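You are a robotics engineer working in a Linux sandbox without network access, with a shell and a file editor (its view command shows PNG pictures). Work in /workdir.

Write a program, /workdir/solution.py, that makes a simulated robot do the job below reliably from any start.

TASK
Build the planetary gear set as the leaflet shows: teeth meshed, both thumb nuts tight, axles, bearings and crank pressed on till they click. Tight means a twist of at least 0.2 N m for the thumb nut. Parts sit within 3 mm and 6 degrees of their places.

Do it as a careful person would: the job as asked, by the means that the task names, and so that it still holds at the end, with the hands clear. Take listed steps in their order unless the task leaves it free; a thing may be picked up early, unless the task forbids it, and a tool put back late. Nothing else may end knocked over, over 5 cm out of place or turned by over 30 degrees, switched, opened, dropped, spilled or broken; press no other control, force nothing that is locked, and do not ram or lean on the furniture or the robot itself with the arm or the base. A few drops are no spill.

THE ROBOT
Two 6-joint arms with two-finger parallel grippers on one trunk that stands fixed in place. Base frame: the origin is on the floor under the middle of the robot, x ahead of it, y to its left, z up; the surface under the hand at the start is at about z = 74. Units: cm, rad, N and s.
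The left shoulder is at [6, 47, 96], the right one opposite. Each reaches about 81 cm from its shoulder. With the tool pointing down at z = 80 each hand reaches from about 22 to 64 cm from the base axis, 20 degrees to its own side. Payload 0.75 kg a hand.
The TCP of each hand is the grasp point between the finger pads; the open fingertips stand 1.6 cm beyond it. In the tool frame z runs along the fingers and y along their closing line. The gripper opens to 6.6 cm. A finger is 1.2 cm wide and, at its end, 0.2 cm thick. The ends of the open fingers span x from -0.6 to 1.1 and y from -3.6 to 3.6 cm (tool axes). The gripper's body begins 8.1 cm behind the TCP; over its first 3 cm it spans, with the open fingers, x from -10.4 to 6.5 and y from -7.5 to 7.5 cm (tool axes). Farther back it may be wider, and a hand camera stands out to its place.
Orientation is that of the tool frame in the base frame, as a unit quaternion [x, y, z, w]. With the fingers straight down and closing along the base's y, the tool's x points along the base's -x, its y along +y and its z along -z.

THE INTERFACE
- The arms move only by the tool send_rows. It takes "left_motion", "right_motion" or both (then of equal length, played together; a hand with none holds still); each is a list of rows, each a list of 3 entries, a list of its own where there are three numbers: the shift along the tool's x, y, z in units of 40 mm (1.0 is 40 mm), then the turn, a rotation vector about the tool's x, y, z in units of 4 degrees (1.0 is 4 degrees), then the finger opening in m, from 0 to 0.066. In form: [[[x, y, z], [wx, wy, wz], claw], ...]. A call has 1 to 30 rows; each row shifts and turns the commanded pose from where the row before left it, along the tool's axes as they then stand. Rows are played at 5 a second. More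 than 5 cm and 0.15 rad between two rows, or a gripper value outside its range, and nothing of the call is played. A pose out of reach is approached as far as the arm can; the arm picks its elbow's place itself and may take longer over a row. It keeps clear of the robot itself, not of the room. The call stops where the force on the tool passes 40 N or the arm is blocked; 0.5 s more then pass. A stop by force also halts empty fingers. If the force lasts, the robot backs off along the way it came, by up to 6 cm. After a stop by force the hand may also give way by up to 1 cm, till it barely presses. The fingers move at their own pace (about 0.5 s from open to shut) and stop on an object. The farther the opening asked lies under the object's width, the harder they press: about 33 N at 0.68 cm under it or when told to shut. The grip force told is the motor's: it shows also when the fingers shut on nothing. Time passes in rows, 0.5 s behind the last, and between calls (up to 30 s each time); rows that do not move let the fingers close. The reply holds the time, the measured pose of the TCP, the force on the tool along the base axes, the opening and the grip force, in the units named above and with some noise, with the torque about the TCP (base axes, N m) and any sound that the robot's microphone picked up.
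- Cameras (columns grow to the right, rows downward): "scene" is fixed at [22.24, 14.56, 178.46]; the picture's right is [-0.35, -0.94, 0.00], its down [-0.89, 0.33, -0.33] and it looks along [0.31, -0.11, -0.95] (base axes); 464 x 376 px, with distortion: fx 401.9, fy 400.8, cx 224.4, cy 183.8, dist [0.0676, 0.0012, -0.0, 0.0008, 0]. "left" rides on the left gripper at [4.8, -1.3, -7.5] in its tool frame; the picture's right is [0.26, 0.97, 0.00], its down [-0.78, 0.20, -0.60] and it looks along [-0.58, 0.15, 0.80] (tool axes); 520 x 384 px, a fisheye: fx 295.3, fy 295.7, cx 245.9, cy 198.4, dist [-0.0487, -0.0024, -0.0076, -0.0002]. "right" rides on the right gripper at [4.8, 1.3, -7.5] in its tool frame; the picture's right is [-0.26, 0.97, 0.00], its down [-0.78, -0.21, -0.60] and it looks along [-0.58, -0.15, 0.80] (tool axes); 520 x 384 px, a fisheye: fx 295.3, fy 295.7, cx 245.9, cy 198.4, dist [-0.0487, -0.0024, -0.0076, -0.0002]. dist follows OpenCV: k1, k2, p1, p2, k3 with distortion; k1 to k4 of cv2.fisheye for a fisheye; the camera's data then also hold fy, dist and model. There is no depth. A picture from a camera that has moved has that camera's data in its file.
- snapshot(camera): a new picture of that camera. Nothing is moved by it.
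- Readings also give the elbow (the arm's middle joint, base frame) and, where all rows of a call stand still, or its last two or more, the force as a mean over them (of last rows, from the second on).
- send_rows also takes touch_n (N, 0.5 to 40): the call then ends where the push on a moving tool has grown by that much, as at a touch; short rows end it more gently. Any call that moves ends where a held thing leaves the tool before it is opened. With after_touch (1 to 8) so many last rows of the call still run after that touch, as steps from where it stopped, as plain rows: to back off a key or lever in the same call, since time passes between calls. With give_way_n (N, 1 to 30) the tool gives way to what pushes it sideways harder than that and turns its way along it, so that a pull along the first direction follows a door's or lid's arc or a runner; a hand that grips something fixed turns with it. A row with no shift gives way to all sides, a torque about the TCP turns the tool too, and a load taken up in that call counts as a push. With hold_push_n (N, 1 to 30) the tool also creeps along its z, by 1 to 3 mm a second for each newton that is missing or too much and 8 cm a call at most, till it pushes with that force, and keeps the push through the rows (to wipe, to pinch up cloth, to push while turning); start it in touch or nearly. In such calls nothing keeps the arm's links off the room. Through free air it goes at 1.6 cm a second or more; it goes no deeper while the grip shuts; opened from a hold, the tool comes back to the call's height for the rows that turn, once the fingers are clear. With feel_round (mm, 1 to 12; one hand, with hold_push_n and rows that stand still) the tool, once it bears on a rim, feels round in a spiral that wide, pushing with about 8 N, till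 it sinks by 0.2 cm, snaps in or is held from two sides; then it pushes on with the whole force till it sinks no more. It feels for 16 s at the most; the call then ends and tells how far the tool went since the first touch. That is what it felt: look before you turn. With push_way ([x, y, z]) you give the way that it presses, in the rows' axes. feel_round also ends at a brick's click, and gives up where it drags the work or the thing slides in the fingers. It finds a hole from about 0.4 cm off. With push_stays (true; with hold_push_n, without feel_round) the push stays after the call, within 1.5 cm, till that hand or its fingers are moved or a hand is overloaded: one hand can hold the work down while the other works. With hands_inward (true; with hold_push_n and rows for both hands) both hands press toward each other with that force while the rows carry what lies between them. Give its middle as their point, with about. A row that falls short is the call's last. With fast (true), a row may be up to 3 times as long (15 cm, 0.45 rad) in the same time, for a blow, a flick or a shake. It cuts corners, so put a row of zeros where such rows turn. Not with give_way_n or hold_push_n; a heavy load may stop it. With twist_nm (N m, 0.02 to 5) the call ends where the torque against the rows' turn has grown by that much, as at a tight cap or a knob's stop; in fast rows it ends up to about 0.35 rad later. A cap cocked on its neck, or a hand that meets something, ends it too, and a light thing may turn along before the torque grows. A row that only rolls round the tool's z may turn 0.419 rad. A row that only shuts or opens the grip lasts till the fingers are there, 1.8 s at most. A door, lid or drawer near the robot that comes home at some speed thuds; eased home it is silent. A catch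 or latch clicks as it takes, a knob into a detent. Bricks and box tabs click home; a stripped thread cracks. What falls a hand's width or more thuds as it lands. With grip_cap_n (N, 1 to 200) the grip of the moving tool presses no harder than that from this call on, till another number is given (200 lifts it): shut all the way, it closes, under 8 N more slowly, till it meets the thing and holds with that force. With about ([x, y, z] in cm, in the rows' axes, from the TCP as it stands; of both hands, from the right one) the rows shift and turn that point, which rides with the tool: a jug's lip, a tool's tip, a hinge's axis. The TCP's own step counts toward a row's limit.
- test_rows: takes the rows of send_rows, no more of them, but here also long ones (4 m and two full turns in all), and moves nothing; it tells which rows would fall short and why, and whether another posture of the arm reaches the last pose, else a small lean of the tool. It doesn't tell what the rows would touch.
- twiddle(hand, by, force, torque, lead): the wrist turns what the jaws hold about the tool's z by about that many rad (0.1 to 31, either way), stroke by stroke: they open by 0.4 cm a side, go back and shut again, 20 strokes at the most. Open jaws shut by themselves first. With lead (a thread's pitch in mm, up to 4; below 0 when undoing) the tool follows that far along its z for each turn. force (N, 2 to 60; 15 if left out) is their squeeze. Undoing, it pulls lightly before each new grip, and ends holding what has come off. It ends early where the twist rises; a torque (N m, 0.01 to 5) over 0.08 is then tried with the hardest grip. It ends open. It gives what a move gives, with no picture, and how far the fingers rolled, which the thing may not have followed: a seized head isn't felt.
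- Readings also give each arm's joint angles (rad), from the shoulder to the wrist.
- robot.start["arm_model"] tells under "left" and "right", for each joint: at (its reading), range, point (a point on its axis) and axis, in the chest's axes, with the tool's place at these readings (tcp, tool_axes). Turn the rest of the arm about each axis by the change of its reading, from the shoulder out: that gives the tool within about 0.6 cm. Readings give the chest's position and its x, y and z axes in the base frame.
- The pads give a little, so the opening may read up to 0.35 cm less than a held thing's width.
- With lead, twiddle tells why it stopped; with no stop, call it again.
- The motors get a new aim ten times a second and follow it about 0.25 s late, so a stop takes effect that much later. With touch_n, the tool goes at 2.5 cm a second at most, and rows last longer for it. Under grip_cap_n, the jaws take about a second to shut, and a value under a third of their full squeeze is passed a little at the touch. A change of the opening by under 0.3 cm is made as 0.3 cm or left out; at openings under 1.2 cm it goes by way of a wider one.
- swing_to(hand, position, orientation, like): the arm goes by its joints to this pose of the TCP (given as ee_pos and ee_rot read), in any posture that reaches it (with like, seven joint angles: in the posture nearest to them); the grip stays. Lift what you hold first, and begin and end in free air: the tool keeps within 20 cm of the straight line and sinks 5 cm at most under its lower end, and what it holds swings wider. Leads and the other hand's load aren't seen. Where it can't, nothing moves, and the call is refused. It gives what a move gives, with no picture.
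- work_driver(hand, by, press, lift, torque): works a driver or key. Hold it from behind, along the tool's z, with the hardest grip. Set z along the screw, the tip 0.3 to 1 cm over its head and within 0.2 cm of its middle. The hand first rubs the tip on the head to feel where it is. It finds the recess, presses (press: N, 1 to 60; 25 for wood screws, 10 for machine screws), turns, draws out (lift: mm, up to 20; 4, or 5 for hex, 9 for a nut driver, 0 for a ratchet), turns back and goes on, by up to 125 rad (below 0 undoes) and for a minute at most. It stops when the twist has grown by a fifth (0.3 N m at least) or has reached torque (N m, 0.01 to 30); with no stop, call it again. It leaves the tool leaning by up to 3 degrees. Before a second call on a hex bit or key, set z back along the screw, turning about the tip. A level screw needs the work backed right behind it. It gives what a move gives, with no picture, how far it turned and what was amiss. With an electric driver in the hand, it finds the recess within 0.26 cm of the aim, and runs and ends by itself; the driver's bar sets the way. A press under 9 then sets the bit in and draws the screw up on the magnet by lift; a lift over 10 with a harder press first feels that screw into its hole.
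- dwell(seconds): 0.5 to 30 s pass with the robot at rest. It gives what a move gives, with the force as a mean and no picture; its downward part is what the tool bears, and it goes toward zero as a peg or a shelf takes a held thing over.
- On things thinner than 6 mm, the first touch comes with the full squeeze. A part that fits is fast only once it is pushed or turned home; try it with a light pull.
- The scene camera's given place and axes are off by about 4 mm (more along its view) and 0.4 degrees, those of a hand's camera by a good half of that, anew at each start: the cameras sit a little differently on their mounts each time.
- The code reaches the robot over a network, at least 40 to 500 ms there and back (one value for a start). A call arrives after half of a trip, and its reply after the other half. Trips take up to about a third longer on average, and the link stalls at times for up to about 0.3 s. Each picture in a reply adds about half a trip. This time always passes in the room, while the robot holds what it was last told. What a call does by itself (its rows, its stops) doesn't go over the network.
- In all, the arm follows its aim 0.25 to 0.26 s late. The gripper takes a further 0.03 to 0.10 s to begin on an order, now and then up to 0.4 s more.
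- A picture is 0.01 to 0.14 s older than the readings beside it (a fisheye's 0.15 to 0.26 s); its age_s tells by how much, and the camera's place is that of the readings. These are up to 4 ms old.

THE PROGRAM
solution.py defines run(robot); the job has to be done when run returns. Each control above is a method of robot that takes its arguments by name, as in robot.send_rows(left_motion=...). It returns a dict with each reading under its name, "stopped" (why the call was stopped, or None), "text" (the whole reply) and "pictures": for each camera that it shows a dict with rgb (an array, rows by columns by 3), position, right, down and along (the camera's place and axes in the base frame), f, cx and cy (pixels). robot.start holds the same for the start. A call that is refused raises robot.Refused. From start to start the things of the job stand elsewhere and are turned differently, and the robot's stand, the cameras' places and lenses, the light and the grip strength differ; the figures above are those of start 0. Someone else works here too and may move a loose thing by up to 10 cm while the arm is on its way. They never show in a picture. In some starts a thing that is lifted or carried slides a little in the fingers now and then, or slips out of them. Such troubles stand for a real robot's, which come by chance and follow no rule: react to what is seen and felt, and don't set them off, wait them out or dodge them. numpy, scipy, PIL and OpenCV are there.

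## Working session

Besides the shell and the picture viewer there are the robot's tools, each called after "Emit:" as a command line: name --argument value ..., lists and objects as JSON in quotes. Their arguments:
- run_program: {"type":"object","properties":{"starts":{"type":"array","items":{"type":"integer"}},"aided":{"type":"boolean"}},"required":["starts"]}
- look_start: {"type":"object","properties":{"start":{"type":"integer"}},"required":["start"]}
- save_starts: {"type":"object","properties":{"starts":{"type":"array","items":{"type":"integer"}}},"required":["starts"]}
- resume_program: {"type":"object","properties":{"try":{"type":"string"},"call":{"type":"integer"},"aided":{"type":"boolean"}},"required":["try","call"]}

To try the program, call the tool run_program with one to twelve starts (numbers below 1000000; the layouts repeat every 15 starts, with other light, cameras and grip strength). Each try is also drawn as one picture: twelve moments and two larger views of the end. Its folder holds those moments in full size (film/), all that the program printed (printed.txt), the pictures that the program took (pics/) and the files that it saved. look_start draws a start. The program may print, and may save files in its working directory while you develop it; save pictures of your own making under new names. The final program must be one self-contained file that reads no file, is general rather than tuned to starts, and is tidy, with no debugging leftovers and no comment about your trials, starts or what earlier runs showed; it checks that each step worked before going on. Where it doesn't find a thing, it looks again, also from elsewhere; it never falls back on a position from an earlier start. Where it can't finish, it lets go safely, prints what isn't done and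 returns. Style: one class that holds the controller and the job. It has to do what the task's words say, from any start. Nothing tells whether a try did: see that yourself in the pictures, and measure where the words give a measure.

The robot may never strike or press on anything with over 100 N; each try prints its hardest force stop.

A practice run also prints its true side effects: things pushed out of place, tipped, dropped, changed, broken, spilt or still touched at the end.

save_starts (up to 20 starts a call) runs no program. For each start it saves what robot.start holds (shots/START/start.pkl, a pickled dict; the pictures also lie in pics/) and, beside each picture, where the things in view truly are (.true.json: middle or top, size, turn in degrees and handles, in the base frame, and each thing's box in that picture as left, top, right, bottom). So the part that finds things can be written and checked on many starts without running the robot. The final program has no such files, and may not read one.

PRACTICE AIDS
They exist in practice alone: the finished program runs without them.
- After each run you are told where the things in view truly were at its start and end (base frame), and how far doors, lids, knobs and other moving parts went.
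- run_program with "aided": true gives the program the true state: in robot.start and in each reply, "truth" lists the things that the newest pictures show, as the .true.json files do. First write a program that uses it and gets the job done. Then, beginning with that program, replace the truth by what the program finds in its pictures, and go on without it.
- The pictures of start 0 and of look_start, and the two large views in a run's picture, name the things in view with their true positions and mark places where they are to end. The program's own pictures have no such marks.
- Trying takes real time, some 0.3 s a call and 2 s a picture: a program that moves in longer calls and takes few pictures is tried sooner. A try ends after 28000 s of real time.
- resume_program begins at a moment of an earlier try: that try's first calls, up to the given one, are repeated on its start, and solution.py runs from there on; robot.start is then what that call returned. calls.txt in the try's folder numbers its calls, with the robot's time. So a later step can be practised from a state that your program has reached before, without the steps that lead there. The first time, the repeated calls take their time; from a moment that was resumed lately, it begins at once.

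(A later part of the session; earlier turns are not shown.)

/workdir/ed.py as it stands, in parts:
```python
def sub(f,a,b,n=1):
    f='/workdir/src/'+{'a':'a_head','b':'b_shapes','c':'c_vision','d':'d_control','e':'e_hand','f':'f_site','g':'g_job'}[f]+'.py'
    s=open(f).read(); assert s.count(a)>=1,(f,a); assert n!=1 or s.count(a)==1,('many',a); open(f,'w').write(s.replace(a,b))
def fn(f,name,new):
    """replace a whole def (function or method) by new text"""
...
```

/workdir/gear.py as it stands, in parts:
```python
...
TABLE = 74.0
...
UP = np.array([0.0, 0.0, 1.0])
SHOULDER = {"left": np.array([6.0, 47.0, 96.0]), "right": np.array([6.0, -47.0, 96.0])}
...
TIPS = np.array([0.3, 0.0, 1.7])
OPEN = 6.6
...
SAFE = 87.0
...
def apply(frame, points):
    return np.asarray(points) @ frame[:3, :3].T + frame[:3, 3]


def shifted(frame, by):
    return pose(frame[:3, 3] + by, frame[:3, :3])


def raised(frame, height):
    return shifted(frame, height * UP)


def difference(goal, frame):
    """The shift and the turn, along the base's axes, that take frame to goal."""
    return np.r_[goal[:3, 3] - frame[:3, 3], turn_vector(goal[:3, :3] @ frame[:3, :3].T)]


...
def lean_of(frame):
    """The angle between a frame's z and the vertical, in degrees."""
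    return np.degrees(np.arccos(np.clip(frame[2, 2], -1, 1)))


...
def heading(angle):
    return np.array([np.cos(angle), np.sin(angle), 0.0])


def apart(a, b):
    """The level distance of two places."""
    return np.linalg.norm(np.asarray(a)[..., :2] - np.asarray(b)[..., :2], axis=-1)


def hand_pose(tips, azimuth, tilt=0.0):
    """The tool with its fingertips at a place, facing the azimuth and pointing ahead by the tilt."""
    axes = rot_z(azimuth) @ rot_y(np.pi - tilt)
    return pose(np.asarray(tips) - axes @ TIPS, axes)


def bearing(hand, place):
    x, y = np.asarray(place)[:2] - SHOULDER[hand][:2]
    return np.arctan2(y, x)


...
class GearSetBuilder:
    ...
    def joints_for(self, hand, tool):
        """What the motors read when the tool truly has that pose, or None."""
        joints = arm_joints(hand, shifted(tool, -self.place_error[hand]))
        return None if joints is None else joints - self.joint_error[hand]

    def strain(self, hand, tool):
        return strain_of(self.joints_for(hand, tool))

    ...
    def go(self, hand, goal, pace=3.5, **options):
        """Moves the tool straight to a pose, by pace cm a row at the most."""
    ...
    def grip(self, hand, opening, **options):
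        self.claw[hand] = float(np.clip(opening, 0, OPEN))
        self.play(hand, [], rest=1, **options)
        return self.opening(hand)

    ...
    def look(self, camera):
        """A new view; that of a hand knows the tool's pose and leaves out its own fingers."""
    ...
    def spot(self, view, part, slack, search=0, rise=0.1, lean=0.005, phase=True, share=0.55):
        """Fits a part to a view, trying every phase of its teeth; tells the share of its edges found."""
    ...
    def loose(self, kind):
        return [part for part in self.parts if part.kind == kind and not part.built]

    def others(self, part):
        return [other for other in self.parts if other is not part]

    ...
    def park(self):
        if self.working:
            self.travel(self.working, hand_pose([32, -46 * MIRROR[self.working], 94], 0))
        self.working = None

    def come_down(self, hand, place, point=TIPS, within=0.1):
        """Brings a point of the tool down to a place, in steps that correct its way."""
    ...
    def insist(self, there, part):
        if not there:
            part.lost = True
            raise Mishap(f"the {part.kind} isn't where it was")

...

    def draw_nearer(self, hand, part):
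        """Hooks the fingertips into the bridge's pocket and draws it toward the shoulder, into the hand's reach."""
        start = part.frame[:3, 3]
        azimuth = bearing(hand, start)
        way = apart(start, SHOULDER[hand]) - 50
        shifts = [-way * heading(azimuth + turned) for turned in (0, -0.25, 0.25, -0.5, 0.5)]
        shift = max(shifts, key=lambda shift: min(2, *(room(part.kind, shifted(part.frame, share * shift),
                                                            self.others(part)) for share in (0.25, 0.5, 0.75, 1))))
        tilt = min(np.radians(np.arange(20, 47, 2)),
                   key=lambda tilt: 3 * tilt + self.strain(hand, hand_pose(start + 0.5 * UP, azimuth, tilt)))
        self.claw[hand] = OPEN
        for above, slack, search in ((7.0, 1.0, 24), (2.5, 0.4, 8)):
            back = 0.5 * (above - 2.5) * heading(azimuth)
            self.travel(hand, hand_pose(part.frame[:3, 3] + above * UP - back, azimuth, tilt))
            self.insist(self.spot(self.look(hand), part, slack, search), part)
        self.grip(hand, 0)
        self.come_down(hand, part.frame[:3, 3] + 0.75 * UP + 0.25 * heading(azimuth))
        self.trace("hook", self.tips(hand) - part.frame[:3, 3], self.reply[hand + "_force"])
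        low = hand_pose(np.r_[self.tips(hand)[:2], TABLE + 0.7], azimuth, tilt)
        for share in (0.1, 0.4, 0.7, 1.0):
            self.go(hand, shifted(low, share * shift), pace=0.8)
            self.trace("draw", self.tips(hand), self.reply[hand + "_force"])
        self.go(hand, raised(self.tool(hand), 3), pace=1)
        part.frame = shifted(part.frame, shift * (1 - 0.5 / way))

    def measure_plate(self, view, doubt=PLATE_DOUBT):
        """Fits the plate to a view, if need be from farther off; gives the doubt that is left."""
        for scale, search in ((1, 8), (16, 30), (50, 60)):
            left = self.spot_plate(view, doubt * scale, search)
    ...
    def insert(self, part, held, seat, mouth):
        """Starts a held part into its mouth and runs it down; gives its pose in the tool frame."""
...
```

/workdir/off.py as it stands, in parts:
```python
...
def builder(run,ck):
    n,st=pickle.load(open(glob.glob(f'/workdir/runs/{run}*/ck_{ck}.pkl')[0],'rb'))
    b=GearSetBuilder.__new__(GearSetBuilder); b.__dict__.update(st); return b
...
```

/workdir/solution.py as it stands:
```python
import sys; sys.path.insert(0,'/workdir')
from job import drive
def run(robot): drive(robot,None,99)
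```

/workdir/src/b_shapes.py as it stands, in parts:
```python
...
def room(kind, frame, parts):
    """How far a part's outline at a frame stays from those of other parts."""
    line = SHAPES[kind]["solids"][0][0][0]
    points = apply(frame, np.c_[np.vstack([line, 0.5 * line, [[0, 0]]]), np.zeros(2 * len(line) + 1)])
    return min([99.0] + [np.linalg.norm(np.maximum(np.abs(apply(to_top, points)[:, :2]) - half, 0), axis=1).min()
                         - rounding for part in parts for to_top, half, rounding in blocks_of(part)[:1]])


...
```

```bash
cd /workdir && cat src/g_job.py; cat job.py devrun.py res.sh ed.py brief.sh build.py
```

```text
    # ------------------------------------------------------------ mounting

    def built(self, kind):
        return [part for part in self.parts if part.kind == kind and part.built]

    def fitting_yaws(self, kind, seat):
        """The turns on the plate at which a part fits; a gear's teeth must face the gaps of those that are there."""
        if kind not in ("planet", "sun"):
            return np.array(yaws_of(kind))
        phases = []
        for other in self.built("ring" if kind == "planet" else "planet"):
            frame = self.on_plate(other.frame)
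            toward = np.angle((seat[:2] - frame[:2, 3]) @ [1, 1j])
            phases.append(toward + 3 * (yaw_of(frame) + np.pi / 36 - toward) if kind == "planet"
                          else 2 * toward - yaw_of(frame) - np.pi / 12)
        self.trace("phases", np.degrees(wrap(np.array(phases), np.pi / 6)))
        return (np.angle(np.exp(12j * np.array(phases)).sum()) + 2 * np.pi * np.arange(12)) / 12

    def fetch(self, part, goal):
        """Takes a part with the right hand; the left hand first passes over one that lies beyond it."""
        for _ in range(3):
            held, merit = self.best_hold("right", part, goal)
            if merit > 3 or (held is not None and part.frame[1, 3] < -8):
                self.trace("fetch", part.kind, merit)
                return self.take("right", part, held)
            place, held, merit = self.passing_place(part, goal)
            self.trace("pass", part.kind, merit)
            if place is not None:
                self.set_down("left", part, self.take("left", part, held), place)
            elif part.kind == "bridge":
                self.draw_nearer("left", part)
        raise RuntimeError(f"the {part.kind} is out of reach")

    def hover(self, part, held, seat, height):
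        """Holds a part at a height over its seat and measures it with the plate; gives its pose in the tool frame."""
        hand, doubt = "right", PLATE_DOUBT
        self.level_plate()
        tool = self.best_pose(hand, part, held, self.plate.frame @ pose(seat), self.fitting_yaws(part.kind, seat), 1.0)[0]
        if tool is None:
            raise RuntimeError(f"the place of the {part.kind} is out of reach")
        tool = raised(tool, height - seat[2])
        for back, aside in ((5, 6), (5, -6)) if part.kind == "bridge" else ((0, 0),):
            self.travel(hand, shifted(tool, (back * tool[:3, 0] + aside * tool[:3, 1]) * [1, 1, 0]))
            view = self.look(hand)
            part.frame = view["tool"] @ held
            doubt = self.measure_plate(view, doubt) + PLATE_DOUBT / 100
        self.spot_held(view, part)
        for other in self.built({"planet": "ring", "sun": "planet"}.get(part.kind)):
            self.spot(view, other, 0.2 if other.kind == "ring" else 0.1, 4, rise=0.02)
        return inverse(view["tool"]) @ part.frame

    def lay_ring(self, part, held, seat):
        """Lowers the ring between the posts and the axles onto the plate."""
        hand = "right"
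        for height in (POST_TOP + 1.2, PLATE_TOP + 1.0):
            held = self.hover(part, held, seat, height)
        place, point = apply(self.plate.frame, seat), held[:3, 3]
        self.come_down(hand, place + 0.15 * UP, point)
        for _ in range(4):
            self.nudge(hand, np.r_[(place - apply(self.tool(hand), point))[:2], -0.05], 0, point)
        self.push(hand, 1.5, point)
        return held

    def insert(self, part, held, seat, mouth):
        """Starts a held part into its mouth and runs it down; gives its pose in the tool frame."""
        hand, kind = "right", part.kind
        over = {"sun": 4.0, "bridge": SHAFT_TOP}.get(kind, mouth) + 1.2
        wiggle = 0.01 if kind == "bridge" else 0.03
        for _ in range(4):
            held = self.hover(part, held, seat, over)
            point, yaw = held[:3, 3], yaw_of(self.on_plate(part.frame))
            if kind in ("planet", "sun", "bridge"):
                yaw += min(wrap(self.fitting_yaws(kind, seat) - yaw), key=abs)
            line = self.plate.frame @ upright(*seat[:2], 0, yaw)
            if kind in ("planet", "sun", "bridge"):
                self.go(hand, line @ pose((mouth + (1.9 if kind == "bridge" else 0.8)) * UP) @ inverse(held), pace=1)
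            if kind == "bridge":
                self.come_down(hand, apply(line, (SHAFT_TOP + 0.2) * UP), point)
            end = {"bearing": seat[2] - np.clip(point[2] - 1.85, 0.1, 0.5), "nut": mouth - 0.8}.get(kind, seat[2])
            depth = min(0.4 if kind in ("sun", "bridge") else 0.3, mouth - end, 0.2 + 9 * (mouth - end > 0.7))
            entered = self.rub_in(hand, held, line @ pose(mouth * UP), depth, 3 if kind == "bridge" else 4, wiggle)
            self.trace("entered", kind, entered)
            if entered and mouth - end < 0.7:
                return held
            if entered:
                rest = self.slide_down(hand, point, apply(line, end * UP)[2], 1.3 * wiggle)
                self.trace("slid", rest)
                if rest < (0.9 if kind in PRESSED else 0.4):
                    return held
            self.push(hand, 0, point)
            self.go(hand, raised(self.tool(hand), apply(line, over * UP)[2] - apply(self.tool(hand), point)[2]),
                    pace=0.6, free=False)
        raise RuntimeError(f"the {kind} doesn't go onto its seat")

    def screw_down(self, held, seat):
        """Runs a held nut down its post in strokes of the wrist, and pulls it tight."""
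        hand, point, turned, frictions = "right", held[2, 3] * UP, 0.0, [0.04]
        for stroke in range(16):
            start = self.joints(hand)[5]
            stopped = self.roll(hand, 2.4 - start, pace=0.3, twist_nm=0.15)["stopped"]
            turned += self.joints(hand)[5] - start
            self.trace("stroke", turned, self.on_plate(self.tool(hand) @ pose(point))[:3, 3] * 10, self.reply[hand + "_force"], 100 * self.reply[hand + "_ft_torque"][2])
            if stopped and self.tighten(point, TIGHT + max(np.median(frictions), 0.03)):
                return
            frictions.append(self.reply[hand + "_ft_torque"][2])
            if stroke == 0 or stopped:
                self.push(hand, 0, point)
            nut, self.carried = self.carried, None
            self.grip(hand, 3.8)
            self.roll(hand, -2.4 - self.joints(hand)[5])
            for _ in range(2):
                miss = apply(self.plate.frame, seat + max(0.7 - 0.02 * turned, 0.2) * UP) - apply(self.tool(hand), point)
                if np.hypot(*miss[:2]) > 0.12 or abs(miss[2]) > 0.25:
                    self.nudge(hand, miss, 0, point)
            self.grip(hand, 0)
            self.carried = nut
        raise RuntimeError("the nut doesn't get tight")

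    def tighten(self, point, twist):
        """Turns a nut on in small steps, pressing the plate down so that it stays; tells whether it got tight."""
        hand = "right"
        self.push(hand, 10, point)
        for _ in range(12):
            self.roll(hand, 0.05, rest=2)
            self.trace("tight", 100 * self.reply[hand + "_ft_torque"][2], self.reply[hand + "_force"])
            if self.reply[hand + "_ft_torque"][2] > twist:
                self.push(hand, 0, point)
                return True
        return False

    def press_on(self, part, seat, clicks):
        """Presses a part that stands in its mouth home with upright fingertips; an axle is pressed on its flange."""
        hand, (opening, height) = "right", PRESSED[part.kind]
        self.level_plate()
        face, over = seat + height * UP, SHAPES[part.kind]["height"] - height + 1.5
        held = inverse(hand_pose([0, 0, height + 0.5], 0))
        yaws = [0, np.pi] if part.kind == "bearing" and self.built("bridge") else yaws_of(part.kind)
        tool = self.best_pose(hand, part, held, self.plate.frame @ pose(seat), yaws, 0)[0]
        self.claw[hand] = 2.0 if part.kind == "axle" else opening
        self.travel(hand, raised(tool, over))
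        self.measure_plate(self.look(hand))
        self.go(hand, shifted(tool, apply(self.plate.frame, face + 1.2 * UP) - apply(tool, TIPS)), pace=0.7)
        self.come_down(hand, apply(self.plate.frame, face + 0.4 * UP))
        if part.kind == "axle":
            self.grip(hand, opening)
        self.press_home(hand, clicks)
        self.trace("pressed", 10 * (self.tips(hand) - apply(self.plate.frame, face)), self.opening(hand))
        if part.kind == "axle":
            self.grip(hand, 2.0)
        self.go(hand, raised(self.tool(hand), over + 0.5), pace=1, free=False)

    def inspect(self, part, seat):
        """Looks at a part on the plate; gives how far it is off its seat, or None where it doesn't show there."""
        hand, place = "right", apply(self.plate.frame, seat)
        height = max(place[2] + SHAPES[part.kind]["height"] + 2.5, 85)
        self.go(hand, raised(self.tool(hand), max(height - self.tips(hand)[2], 0.1)))
        self.claw[hand] = OPEN
        for turned in (0, 0.6, -0.6):
            self.travel(hand, self.outlook(hand, place, height, turned), height)
            view = self.look(hand)
            self.measure_plate(view)
            part.frame = self.plate.frame @ upright(*seat, yaw_of(self.on_plate(part.frame)))
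            if self.spot(view, part, 0.2 if part.kind == "ring" else 0.04, 6, rise=0.05 if part.kind == "ring" else 0.4):
                return self.on_plate(part.frame)[:3, 3] - seat
        return None

    def find_peg(self):
        """Gives the foot of the crank's peg on the plate, as seen from its own side."""
        hand, crank = "right", self.built("crank")[0]
        top = apply(crank.frame, PEG[2] * UP)
        azimuth = facing = bearing(hand, top)
        for attempt in range(4):
            self.travel(hand, hand_pose(top + 2 * UP - 5 * heading(azimuth), azimuth))
            view = self.look(hand)
            self.measure_plate(view)
            angle, score = peg_turn(view, crank.frame)
            self.trace("peg", np.degrees(wrap(angle)), score)
            crank.frame = crank.frame @ upright(0, 0, 0, angle)
            if attempt and abs(wrap(angle)) < 0.15:
                return apply(self.on_plate(crank.frame), PEG)
            azimuth = facing + np.clip(wrap(yaw_of(crank.frame) + np.pi - facing), -1.7, 1.7) + 0.2 * attempt
        raise RuntimeError("the crank's peg isn't to be seen")

    def install(self, part, seat, mouth):
        """Brings a part onto its seat, makes it fast there, and checks it."""
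        hand, kind = "right", part.kind
        lowest = seat + (kind == "bearing") * 0.6 * UP
        held = self.fetch(part, self.plate.frame @ pose(lowest))
        clicks = self.clicks
        held = self.lay_ring(part, held, seat) if kind == "ring" else self.insert(part, held, lowest, mouth)
        if kind == "nut":
            self.screw_down(held, seat)
        elif kind in PRESSED and kind != "bearing":
            self.press_home(hand, clicks, held[:3, 3], 17)
        elif kind in ("sun", "collar"):
            self.push(hand, 5, held[:3, 3])
            self.push(hand, 0, held[:3, 3])
        self.release(hand, part, held)
        for _ in range(3):
            if kind in PRESSED and self.clicks == clicks:
                self.press_on(part, seat, clicks)
        if kind in PRESSED and self.clicks == clicks:
            raise RuntimeError(f"the {kind} doesn't click")
        off = None if kind == "axle" else self.inspect(part, seat)
        self.trace("OFF", kind, None if off is None else 10 * off)
        at = seat + off * [1, 1, 0] if kind == "ring" and off is not None else seat
        part.frame, part.built = self.plate.frame @ upright(*at, yaw_of(self.on_plate(part.frame))), True

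    # ------------------------------------------------------------ the job

    def find(self, part):
        """Looks for a lost part, first where it was and then all over the table."""
        hands = sorted(SHOULDER, key=lambda hand: apart(part.frame[:3, 3], SHOULDER[hand]))
        self.go(self.working, raised(self.tool(self.working), 2), pace=1)
        for turned in (0, 0.5, -0.5):
            if part.lost:
                self.travel(hands[0], self.outlook(hands[0], part.frame[:3, 3], 92, turned))
                self.claw[hands[0]] = OPEN
                view = self.look(hands[0])
                self.take_stock(view)
                if part.kind not in KIT:
                    part.lost = not self.spot(view, part, 1.0, 16)
        if not self.search(hands, lambda: not part.lost):
            raise RuntimeError(f"the {part.kind} is nowhere to be seen")

    def persist(self, action, part, *arguments):
        """Does something with a part, and begins anew after each mishap."""
        for _ in range(5):
            try:
                if part.lost:
                    self.find(part)
                return action(part, *arguments)
            except Mishap as mishap:
                print(f"Trying again: {mishap}.")
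                self.trace("MISHAP", str(mishap))
        raise RuntimeError(f"the {part.kind} can't be handled")

    def do_step(self, kind, seat, mouth):
        if kind == "knob":
            seat = self.find_peg()
        part = min(self.loose(kind), key=lambda part: apart(part.frame[:3, 3], SHOULDER["right"]))
        self.persist(self.install, part, seat, mouth)
"""Dev driver: whole job with checkpoints; FROM=(run,ck) resumes."""
import sys; sys.path.insert(0,'/workdir')
from gear import *
from devrun import *
import traceback,time
def drive(robot,FROM=None,upto=99):
    if FROM is None: b=GearSetBuilder(Proxy(robot)); first=-2
    else: b=restore(GearSetBuilder,robot,*FROM); first={'setup':-1,'site':0}.get(FROM[1]); first=int(FROM[1])+1 if first is None else first
    if FROM: mend(b)
    tracer(b); t0=time.time(); k=first
    try:
        for k in range(first,min(len(STEPS),upto)):
            say('=====',k,STEPS[k][0] if k>=0 else '',b.robot.n,round(time.time()-t0))
            if k==-2:
                b.set_up(); checkpoint(b,'setup'); say('front',b.front,b.scene_error)
                for p in b.parts: say(p.kind,p.frame[:2,3],round(np.degrees(yaw_of(p.frame))))
            elif k==-1: b.bring_plate_near(); checkpoint(b,'site')
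            else: b.do_step(*STEPS[k]); checkpoint(b,str(k))
        b.park(); print('DONE',b.robot.n,round(time.time()-t0)); say('DONE')
    except Exception as e:
        say(traceback.format_exc()); say('FAILED',k,repr(e)); print('FAILED',k,repr(e),b.robot.n,round(time.time()-t0))
        for c in ('scene',b.working or 'right'): b.robot.snapshot(camera=c)
"""Logging proxy, checkpoints."""
import pickle, time, numpy as np, glob, copy, os
np.set_printoptions(precision=2,suppress=True,linewidth=200)
class Proxy:
    def __init__(s,robot,n0=0):
        s.r=robot; s.start=robot.start; s.Refused=robot.Refused; s.n=n0; s.f=open('log.pkl','wb'); pickle.dump(('start',0,{},robot.start),s.f); s.last=robot.start
    def __getattr__(s,name):
        def call(**kw):
            try: r=getattr(s.r,name)(**kw)
            except s.r.Refused as e:
                pickle.dump((name,s.n,kw,str(e)),s.f); raise
            s.n+=1; s.last=r; pickle.dump((name,s.n,kw,r),s.f); s.f.flush(); return r
        return call
def load(run):
    out=[]; f=open(glob.glob(f'/workdir/runs/{run}*/log.pkl')[0],'rb')
    while True:
        try: out.append(pickle.load(f))
        except EOFError: return out
def state(b): return {k:v for k,v in b.__dict__.items() if k!='robot' and not callable(v)}
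def checkpoint(b,name):
    pickle.dump((b.robot.n,state(b)),open(f'ck_{name}.pkl','wb')); say('CHECKPOINT',name,b.robot.n)
def restore(cls,robot,run,name):
    n,st=pickle.load(open(glob.glob(f'/workdir/runs/{run}*/ck_{name}.pkl')[0],'rb'))
    b=cls.__new__(cls); b.__dict__.update(st); b.robot=Proxy(robot,n); return b
def say(*a):
    with open('say.txt','a') as f: print(*a,file=f)
def extra(r):
    return ' | '.join(l for l in r['text'].split('\n') if not l.startswith(('t:','left_','right_','chest','left joints','right joints')))
def truth(b,name=None):
    r=b.robot.snapshot(camera='scene'); return [t for t in r['truth'] if name is None or t['name']==name]
def tr(T,name): return [t for t in T if t['name']==name]
def show(b,h,tag,ref=None):
    r=b.reply; t=b.tips(h); say(tag,'tips',t if ref is None else t-ref,'aim-meas',(b.aim[h]-b.reading(h))[:3,3],'F',np.array(r[h+'_force']),'T',r[h+'_ft_torque'],'w',r[h+'_gripper_width'],r[h+'_grip_force'],r['stopped'] or '',extra(r)[:300])

def tracer(b):
    b.trace=lambda *a: say('   ',*[np.round(x,1) if isinstance(x,(np.ndarray,list)) else round(x,2) if isinstance(x,float) else x for x in a],extra(b.reply)[:150] if a[0]!='spot' else '')
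KIND={'gear set base':'plate','planet gear':'planet','ring gear':'ring','sun gear':'sun','bridge bar':'bridge','spacer sleeve':'sleeve','shaft collar':'collar','planet axle':'axle','ball bearing':'bearing','thumb nut':'nut'}
def mend(b):
    import gear
    ortho=lambda f: gear.pose(f[:3,3],gear.Rotation.from_matrix(f[:3,:3]).as_matrix())
    F=b.plate.frame; b.plate.frame=ortho(F)
    for p in b.parts:
        if p.built: p.frame=b.plate.frame@ortho(np.linalg.inv(F)@p.frame)
#!/bin/bash
# res.sh RUN CK [upto]: write solution.py that resumes; prints the call number
cd /workdir; python3 build.py
cat > solution.py <<F
import sys; sys.path.insert(0,'/workdir')
from job import drive
def run(robot): drive(robot,$( [ -n "$1" ] && echo "('$1','$2')" || echo None ),${3:-99})
F
[ -n "$1" ] && grep "CHECKPOINT $2 " runs/$1*/say.txt; python3 -c "import job"
def sub(f,a,b,n=1):
    f='/workdir/src/'+{'a':'a_head','b':'b_shapes','c':'c_vision','d':'d_control','e':'e_hand','f':'f_site','g':'g_job'}[f]+'.py'
    s=open(f).read(); assert s.count(a)>=1,(f,a); assert n!=1 or s.count(a)==1,('many',a); open(f,'w').write(s.replace(a,b))
def fn(f,name,new):
    """replace a whole def (function or method) by new text"""
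    import re
    f='/workdir/src/'+{'a':'a_head','b':'b_shapes','c':'c_vision','d':'d_control','e':'e_hand','f':'f_site','g':'g_job'}[f]+'.py'
    s=open(f).read(); m=re.search(r'^( *)def '+name+r'\(',s,re.M); ind=m.group(1); L=s[m.start():].split('\n'); k=1
    while k<len(L) and (not L[k].strip() or L[k].startswith(ind+' ')): k+=1
    while not L[k-1].strip(): k-=1
    open(f,'w').write(s[:m.start()]+new.strip('\n')+'\n'+'\n'.join(L[k:]))
#!/bin/bash
grep -v '^    rub\|^    spot\|^    stock\|^CHECK\|^    slide \|^    press \|^    joints\|File\|^ *[~^]' /workdir/runs/$1*/say.txt | cut -c1-${2:-150}
"""gear.py: with traces (dev); final.py: without."""
import glob,re
s=''.join(open(f).read() for f in sorted(glob.glob('/workdir/src/*.py')))
open('/workdir/gear.py','w').write(s+'\n\nGearSetBuilder.trace = lambda self, *words: None\n')
open('/workdir/final.py','w').write(''.join(l for l in s.splitlines(True) if not l.strip().startswith(('self.trace(','self.debug'))))
```

```bash
cd /workdir && ./brief.sh 037_start9 | tail -40; ./brief.sh 037_start4 | tail -22
```

```text
    OFF planet [ 0.  -0.   1.5] 
===== 10 sun 699 758
    fetch sun 7.14 
    gripped sun [0.5 0.4 0.4] 1.65 12.0 
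    phases [0.9 5.1 2.2 1.4] 
    held sun 0.69 31 [-0.   0.2  0.2] [-0.   0.8  0.2] 0.7 32 [-0.   0.1  0.5] [-0.   1.3  0.4] 
    phases [0.9 3.5 3.2 1.6] 
    entered sun True 
    OFF sun [-0.  -0.1 -1.6] 
===== 11 sleeve 731 796
    fetch sleeve 8.0 
    gripped sleeve [1.5 0.7 1.3] 1.62 0.0 
    held sleeve 0.72 38 [ 1.1 -0.1  1.5] [-0.3  1.9  0. ] 0.74 39 [ 1.2 -0.1  1.4] [-0.3  2.1  0. ] 
    entered sleeve True 
    slid 0.08 
    OFF sleeve [-0.7  0.2  1.9] 
===== 12 sleeve 766 843
    fetch sleeve 7.31 
    gripped sleeve [-0.5 -1.4 -0.8] 1.65 8.0 
    held sleeve 0.73 46 [ 0.3 -0.2 -0.8] [ 0.3 -0.3  0. ] 0.75 47 [ 0.5 -0.1 -1.6] [ 0.4 -0.7  0. ] 
    entered sleeve True 
    slid 0.18 
    OFF sleeve [-0.3 -0.   0.9] 
===== 13 bridge 803 904
    pass bridge 0.0 
    hook [ 0.2 -0.1  0.8] [-4.7  3.2  2.5] 
    draw [68.3 20.5 74.7] [ 7.2 -3.3  0. ] 
    draw [62.6 22.7 74.7] [ 4.  -2.3 -1.6] 
    draw [58.2 24.2 74.7] [ 3.7 -1.3 -1.6] left hand out of reach, approached as far as the arm can: row 9 (row 9: the arm can't take that pose from t
    draw [50.  27.7 74.9] [ 2.3 -4.4  9.6] 
    pass bridge 6.06 
    MISHAP the bridge isn't where it was 
Traceback (most recent call last):
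RuntimeError: the bridge is nowhere to be seen

FAILED 13 RuntimeError('the bridge is nowhere to be seen')
    pass bridge 0.0 
    hook [ 0.  -0.   0.8] [-5.9  2.5  1.6] 
    draw [66.1 18.4 74.6] [ 6.2 -3.1  1.2] 
    draw [61.2 20.7 74.7] [ 4.7 -2.  -2.4] 
    draw [56.4 22.9 74.8] [ 3.9 -1.7 -3.1] 
    draw [51.5 25.  75. ] [ 3.5 -1.4 -1.2] 
    pass bridge 6.08 
    gripped bridge [ 1.6 -0.1  0.1] 3.13 4.0 
    fetch bridge 6.03 
    gripped bridge [ 0.4 -1.3 -0.3] 3.13 8.0 
Traceback (most recent call last):
RuntimeError: a pose is out of reach

FAILED 13 RuntimeError('a pose is out of reach')
```

```bash
cd /workdir && cat calls.py pic.py off.py; ls runs/037_start3 | head -30; ls shots | tr '\n' ' '
```

```text
import sys; from devrun import *
run,a,b=sys.argv[1],int(sys.argv[2]),int(sys.argv[3]); h=sys.argv[4] if len(sys.argv)>4 else 'right'
for name,n,kw,r in load(run):
    if a<=n<=b:
        if name=='snapshot': print(n,'snap',kw['camera']); continue
        if isinstance(r,str): print(n,'REFUSED',r); continue
        m=kw.get('right_motion') or kw.get('left_motion') or [[0,0,0]]
        print(n,len(m),'t',r['t'],r[h+'_ee_pos'],'F',r[h+'_force'],'Tz',r[h+'_ft_torque'][2],'claw %.1f'%(100*m[-1][2]),r[h+'_gripper_width'],r[h+'_grip_force'],(r['stopped'] or '')[:70],r.get('heard') or '')
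"""pic.py RUN cols k call... : pictures by call number -> v/b.png"""
import sys,cv2; from devrun import *; from mont import mont
run,cols,k=sys.argv[1],int(sys.argv[2]),float(sys.argv[3]); L={n:(kw['camera'],r['pictures'][kw['camera']]['rgb']) for name,n,kw,r in load(run) if name=='snapshot'}
ims=[];lab=[]
for a in sys.argv[4:]:
    a,*box=a.split(':'); n=int(a); n=sorted(L)[n] if n<0 else min(L,key=lambda m:abs(m-n)); cam,im=L[n]; im=np.ascontiguousarray(im[...,::-1])
    if cam!='scene': im=cv2.rotate(im,cv2.ROTATE_180)
    if box: x0,y0,x1,y1=map(int,box[0].split(',')); im=im[y0:y1,x0:x1]
    ims.append(im); lab.append(n)
mont(ims,cols,k,labels=lab)
"""Offline helpers: views of a run, overlays."""
import sys; sys.path.insert(0,'/workdir')
import gear; from gear import *
from devrun import *
from mont import mont
import pickle,glob
class Dummy:
    def __init__(s,start): s.start=start; s.Refused=Exception
def builder(run,ck):
    n,st=pickle.load(open(glob.glob(f'/workdir/runs/{run}*/ck_{ck}.pkl')[0],'rb'))
    b=GearSetBuilder.__new__(GearSetBuilder); b.__dict__.update(st); return b
def views_of(run,b):
    out=[]; last=None
    for name,n,kw,r in load(run):
        if name!='snapshot':
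            if isinstance(r,dict) and 'left_ee_pos' in r: last=r
            continue
        cam=kw['camera']; p=r['pictures'][cam]
        def mk(cam=cam,p=p,last=last,n=n):
            b.reply=last
            if cam=='scene': v=make_view(p,camera_pose(p))
            else:
                reading=camera_pose(p)@inverse(b.given_mount[cam]); tool=b.corrected(cam,reading)
                v=make_view(p,tool@b.mount[cam]); v.update(reading=reading,tool=tool,rim=v['blind'])
                v['blind']=v['rim']|paint_fingers(v,b.mount[cam],last[cam+'_gripper_width'])
            w=b.wood.get(cam); v['wood']=wood_colour(v) if w is None else w; v['raw']=p['rgb']; v['cam']=cam; v['n']=n
            return v
        out.append(mk)
    return out
def overlay(v,items,size=None,k=5,at=None,dots=True):
    """items: list of (part, frame)"""
    c=pixels_of(v,apply(items[0][1],[0,0,items[0][0]['height']/2]) if at is None else at)
    if size is None:
        m=paint(v,*items[0]); ys,xs=np.nonzero(m); size=int(max(np.ptp(xs),np.ptp(ys))/2+10) if len(xs) else 40
    k=min(k,200/size)
    A=np.array([[-k,0,k*(c[0]+size)],[0,-k,k*(c[1]+size)]]) if v['cam']!='scene' else np.array([[k,0,k*(size-c[0])],[0,k,k*(size-c[1])]])
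    im=cv2.warpAffine(np.ascontiguousarray(v['raw'][...,::-1]),A,(int(2*size*k),)*2,flags=cv2.INTER_CUBIC)
    for part,f in items if dots else ():
        P,T,C=outline(v,part,f)
        for u in pixels_of(v,apply(f,P))@A[:,:2].T+A[:,2]:
            if np.all(np.abs(u)<5000): cv2.circle(im,(int(u[0]*16),int(u[1]*16)),14,(255,0,255) if part['colour'] in('green','yellow') else (0,255,0),-1,cv2.LINE_AA,4)
    return im
def refine(views,guesses,make,p0,spread=(1,1,1e-3,1e-4,1e-4,.3),steps=None):
    """shared shape parameters by least squares on edge offsets"""
    p=np.array(p0,float); fr=[fit_part(v,make(p),g,spread,search=20)[0] for v,g in zip(views,guesses)]
    for it in range(6):
        JJ=np.eye(len(p))*1.0; Jr=np.zeros(len(p)); rs=[]
        for i,v in enumerate(views):
            part=make(p); fr[i],share,n,_=fit_part(v,part,fr[i],spread)
            P,T,C=outline(v,part,fr[i]); pix,nr=edge_pixels(v,inverse(v['eye'])@fr[i],P,T)
            ok=sample(cv2.dilate(v['blind'],np.ones((5,5),np.uint8)),pix,255)==0; P,C,pix,nr=P[ok],C[ok],pix[ok],nr[ok]
            off,found=find_edges(v,C,pix,nr,3); cols=[]
            for j in range(len(p)):
                q=p.copy(); q[j]+=0.02; P2,T2,C2=outline(v,make(q),fr[i]); pix2=pixels_of(v,apply(fr[i],P2))
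                d=np.linalg.norm(P[:,None]-P2[None],axis=2); m=d.argmin(1); cols.append(((pix2[m]-pix)*nr).sum(1)/0.02*(d.min(1)<0.035))
            J=np.array(cols).T; W=apply(fr[i],P)
            N=np.stack([((pixels_of(v,W+1e-3*a)-pix)*nr).sum(1)/1e-3 for a in np.eye(3)[:2]],1)
            w=np.sqrt(found/(1+(off/0.8)**2)**2); J,N,r=J*w[:,None],N*w[:,None],off*w
            Pn=np.eye(len(r))-N@np.linalg.pinv(N); JJ+=J.T@Pn@J; Jr+=J.T@Pn@r; rs.append(np.median(np.abs(off[found])))
        p+=np.clip(np.linalg.solve(JJ,Jr),-.15,.15)
    return p,fr,np.array(rs)
def draw_plate(v,b,k=2):
    edges,blind,info=b.debug
    im=cv2.resize(np.ascontiguousarray(v['raw'][...,::-1]),None,fx=k,fy=k,interpolation=cv2.INTER_CUBIC)
    bl=cv2.dilate(v['blind']|blind,np.ones((5,5),np.uint8)); pix=pixels_of(v,apply(b.plate.frame,edges[0]))
    for u,ok in zip(pix,sample(bl,pix,255)==0):
        if ok: cv2.circle(im,tuple(int(x) for x in (u*k+(k-1)/2)*16),16,(0,255,0),-1,cv2.LINE_AA,4)
    return cv2.rotate(im,cv2.ROTATE_180)
calls.txt
ck_0.pkl
ck_setup.pkl
ck_site.pkl
film
film.png
log.pkl
pics
printed.txt
say.txt
solution.py
0 1 10 11 12 13 14 15 16 17 18 19 2 20 21 22 23 24 25 26 27 28 29 3 35 4 5 50 6 65 7 8 9 
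```

```bash
cd /workdir && cat > e1.py <<'EOF'
from ed import *
fn('e','travel','''
    def within_reach(self, hand, tool):
        """A pose, drawn toward the shoulder as far as the arm needs it."""
        while self.strain(hand, tool) > 1.5 and apart(tool[:3, 3], SHOULDER[hand]) > 45:
            tool = shifted(tool, -0.5 * heading(bearing(hand, tool[:3, 3])))
        return tool

    def travel(self, hand, goal, height=SAFE):
        """Goes to a pose by way of a safe height of the fingertips, once the other hand is out of the way."""
        if self.working != hand:
            self.park()
        self.working, tool = hand, self.tool(hand)
        far = apart(tool[:3, 3], goal[:3, 3]) > 1.5 or np.linalg.norm(difference(goal, tool)[3:]) > 0.3
        for stage in (tool, goal) if far else ():
            lack = height - apply(stage, TIPS)[2]
            if lack > 0.5:
                self.go(hand, self.within_reach(hand, raised(stage, lack)))
        self.go(hand, goal, pace=2.5)
''')
sub('g','''        for back, aside in ((5, 6), (5, -6)) if part.kind == "bridge" else ((0, 0),):
            self.travel(hand, shifted(tool, (back * tool[:3, 0] + aside * tool[:3, 1]) * [1, 1, 0]))
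''','''        beside = [shifted(tool, (5 * tool[:3, 0] + aside * tool[:3, 1]) * [1, 1, 0]) for aside in (6, -6)]
        for stand in [self.within_reach(hand, stand) for stand in beside] if part.kind == "bridge" else [tool]:
            self.travel(hand, stand)
''')
fn('e','draw_nearer','''
    def draw_nearer(self, hand, part):
        """Hooks the fingertips into the bridge's pocket and draws it toward the shoulder, into the hand's reach."""
        def hook(tips):
            tools = [hand_pose(tips, azimuth, tilt) for tilt in np.radians(np.arange(10, 47, 2))]
            return min(tools, key=lambda tool: 0.05 * (180 - lean_of(tool)) + self.strain(hand, tool))

        start = part.frame[:3, 3]
        azimuth = bearing(hand, start)
        way = max(apart(start, SHOULDER[hand]) - 52, 4)
        shifts = [-way * heading(azimuth + turned) for turned in (0, -0.25, 0.25, -0.5, 0.5)]
        shift = max(shifts, key=lambda shift: min(2, *(room(part.kind, shifted(part.frame, share * shift),
                                                            self.others(part)) for share in (0.25, 0.5, 0.75, 1))))
        self.claw[hand] = OPEN
        for above, slack, search in ((7.0, 1.0, 24), (2.5, 0.4, 8)):
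            back = 0.5 * (above - 2.5) * heading(azimuth)
            self.travel(hand, shifted(hook(part.frame[:3, 3] + 0.5 * UP), (above - 0.5) * UP - back))
            self.insist(self.spot(self.look(hand), part, slack, search), part)
        self.grip(hand, 0)
        self.come_down(hand, part.frame[:3, 3] + 0.75 * UP + 0.25 * heading(azimuth))
        self.trace("hook", self.tips(hand) - part.frame[:3, 3], self.reply[hand + "_force"])
        low = np.r_[self.tips(hand)[:2], TABLE + 0.7]
        for share in (0.1, 0.25, 0.5, 0.75, 1.0):
            self.go(hand, hook(low + share * shift), pace=0.8)
            self.trace("draw", self.tips(hand), self.reply[hand + "_force"])
        self.go(hand, raised(self.tool(hand), 3), pace=1)
        part.frame = shifted(part.frame, shift * (1 - 0.5 / way))
''')
EOF
python3 e1.py && ./res.sh && python3 - <<'EOF'
import sys; sys.path.insert(0,'/workdir')
from off import *
b=builder('037_start9','12')
st=b.loose('bridge')[0].frame[:3,3]; az=bearing('left',st); print(st,apart(st,SHOULDER['left']))
for d in (0,2,5,10,14,18):
    tips=np.r_[(st-d*heading(az))[:2],74.7]
    tools=[hand_pose(tips,az,t) for t in np.radians(np.arange(10,47,2))]
    t=min(tools,key=lambda tool:0.05*(180-lean_of(tool))+b.strain('left',tool)); print(d,180-lean_of(t),b.strain('left',t),b.joints_for('left',t))
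EOF
```

```text
[69.9 19.8 74. ] 69.44591008117872
0 38.0 1.1730473732279747 [ 0.41  1.09  0.93 -0.    0.4   0.  ]
2 34.0 0.8732591465616052 [ 0.41  1.04  1.   -0.    0.45  0.  ]
5 30.0 0.39614910403783854 [ 0.41  0.96  1.14 -0.    0.46  0.  ]
10 18.0 0.014120462243327192 [0.41 0.89 1.2  0.   0.68 0.  ]
14 10.000000000000028 0 [0.41 0.84 1.27 0.   0.79 0.  ]
18 10.000000000000028 0 [0.41 0.73 1.5  0.   0.67 0.  ]
```

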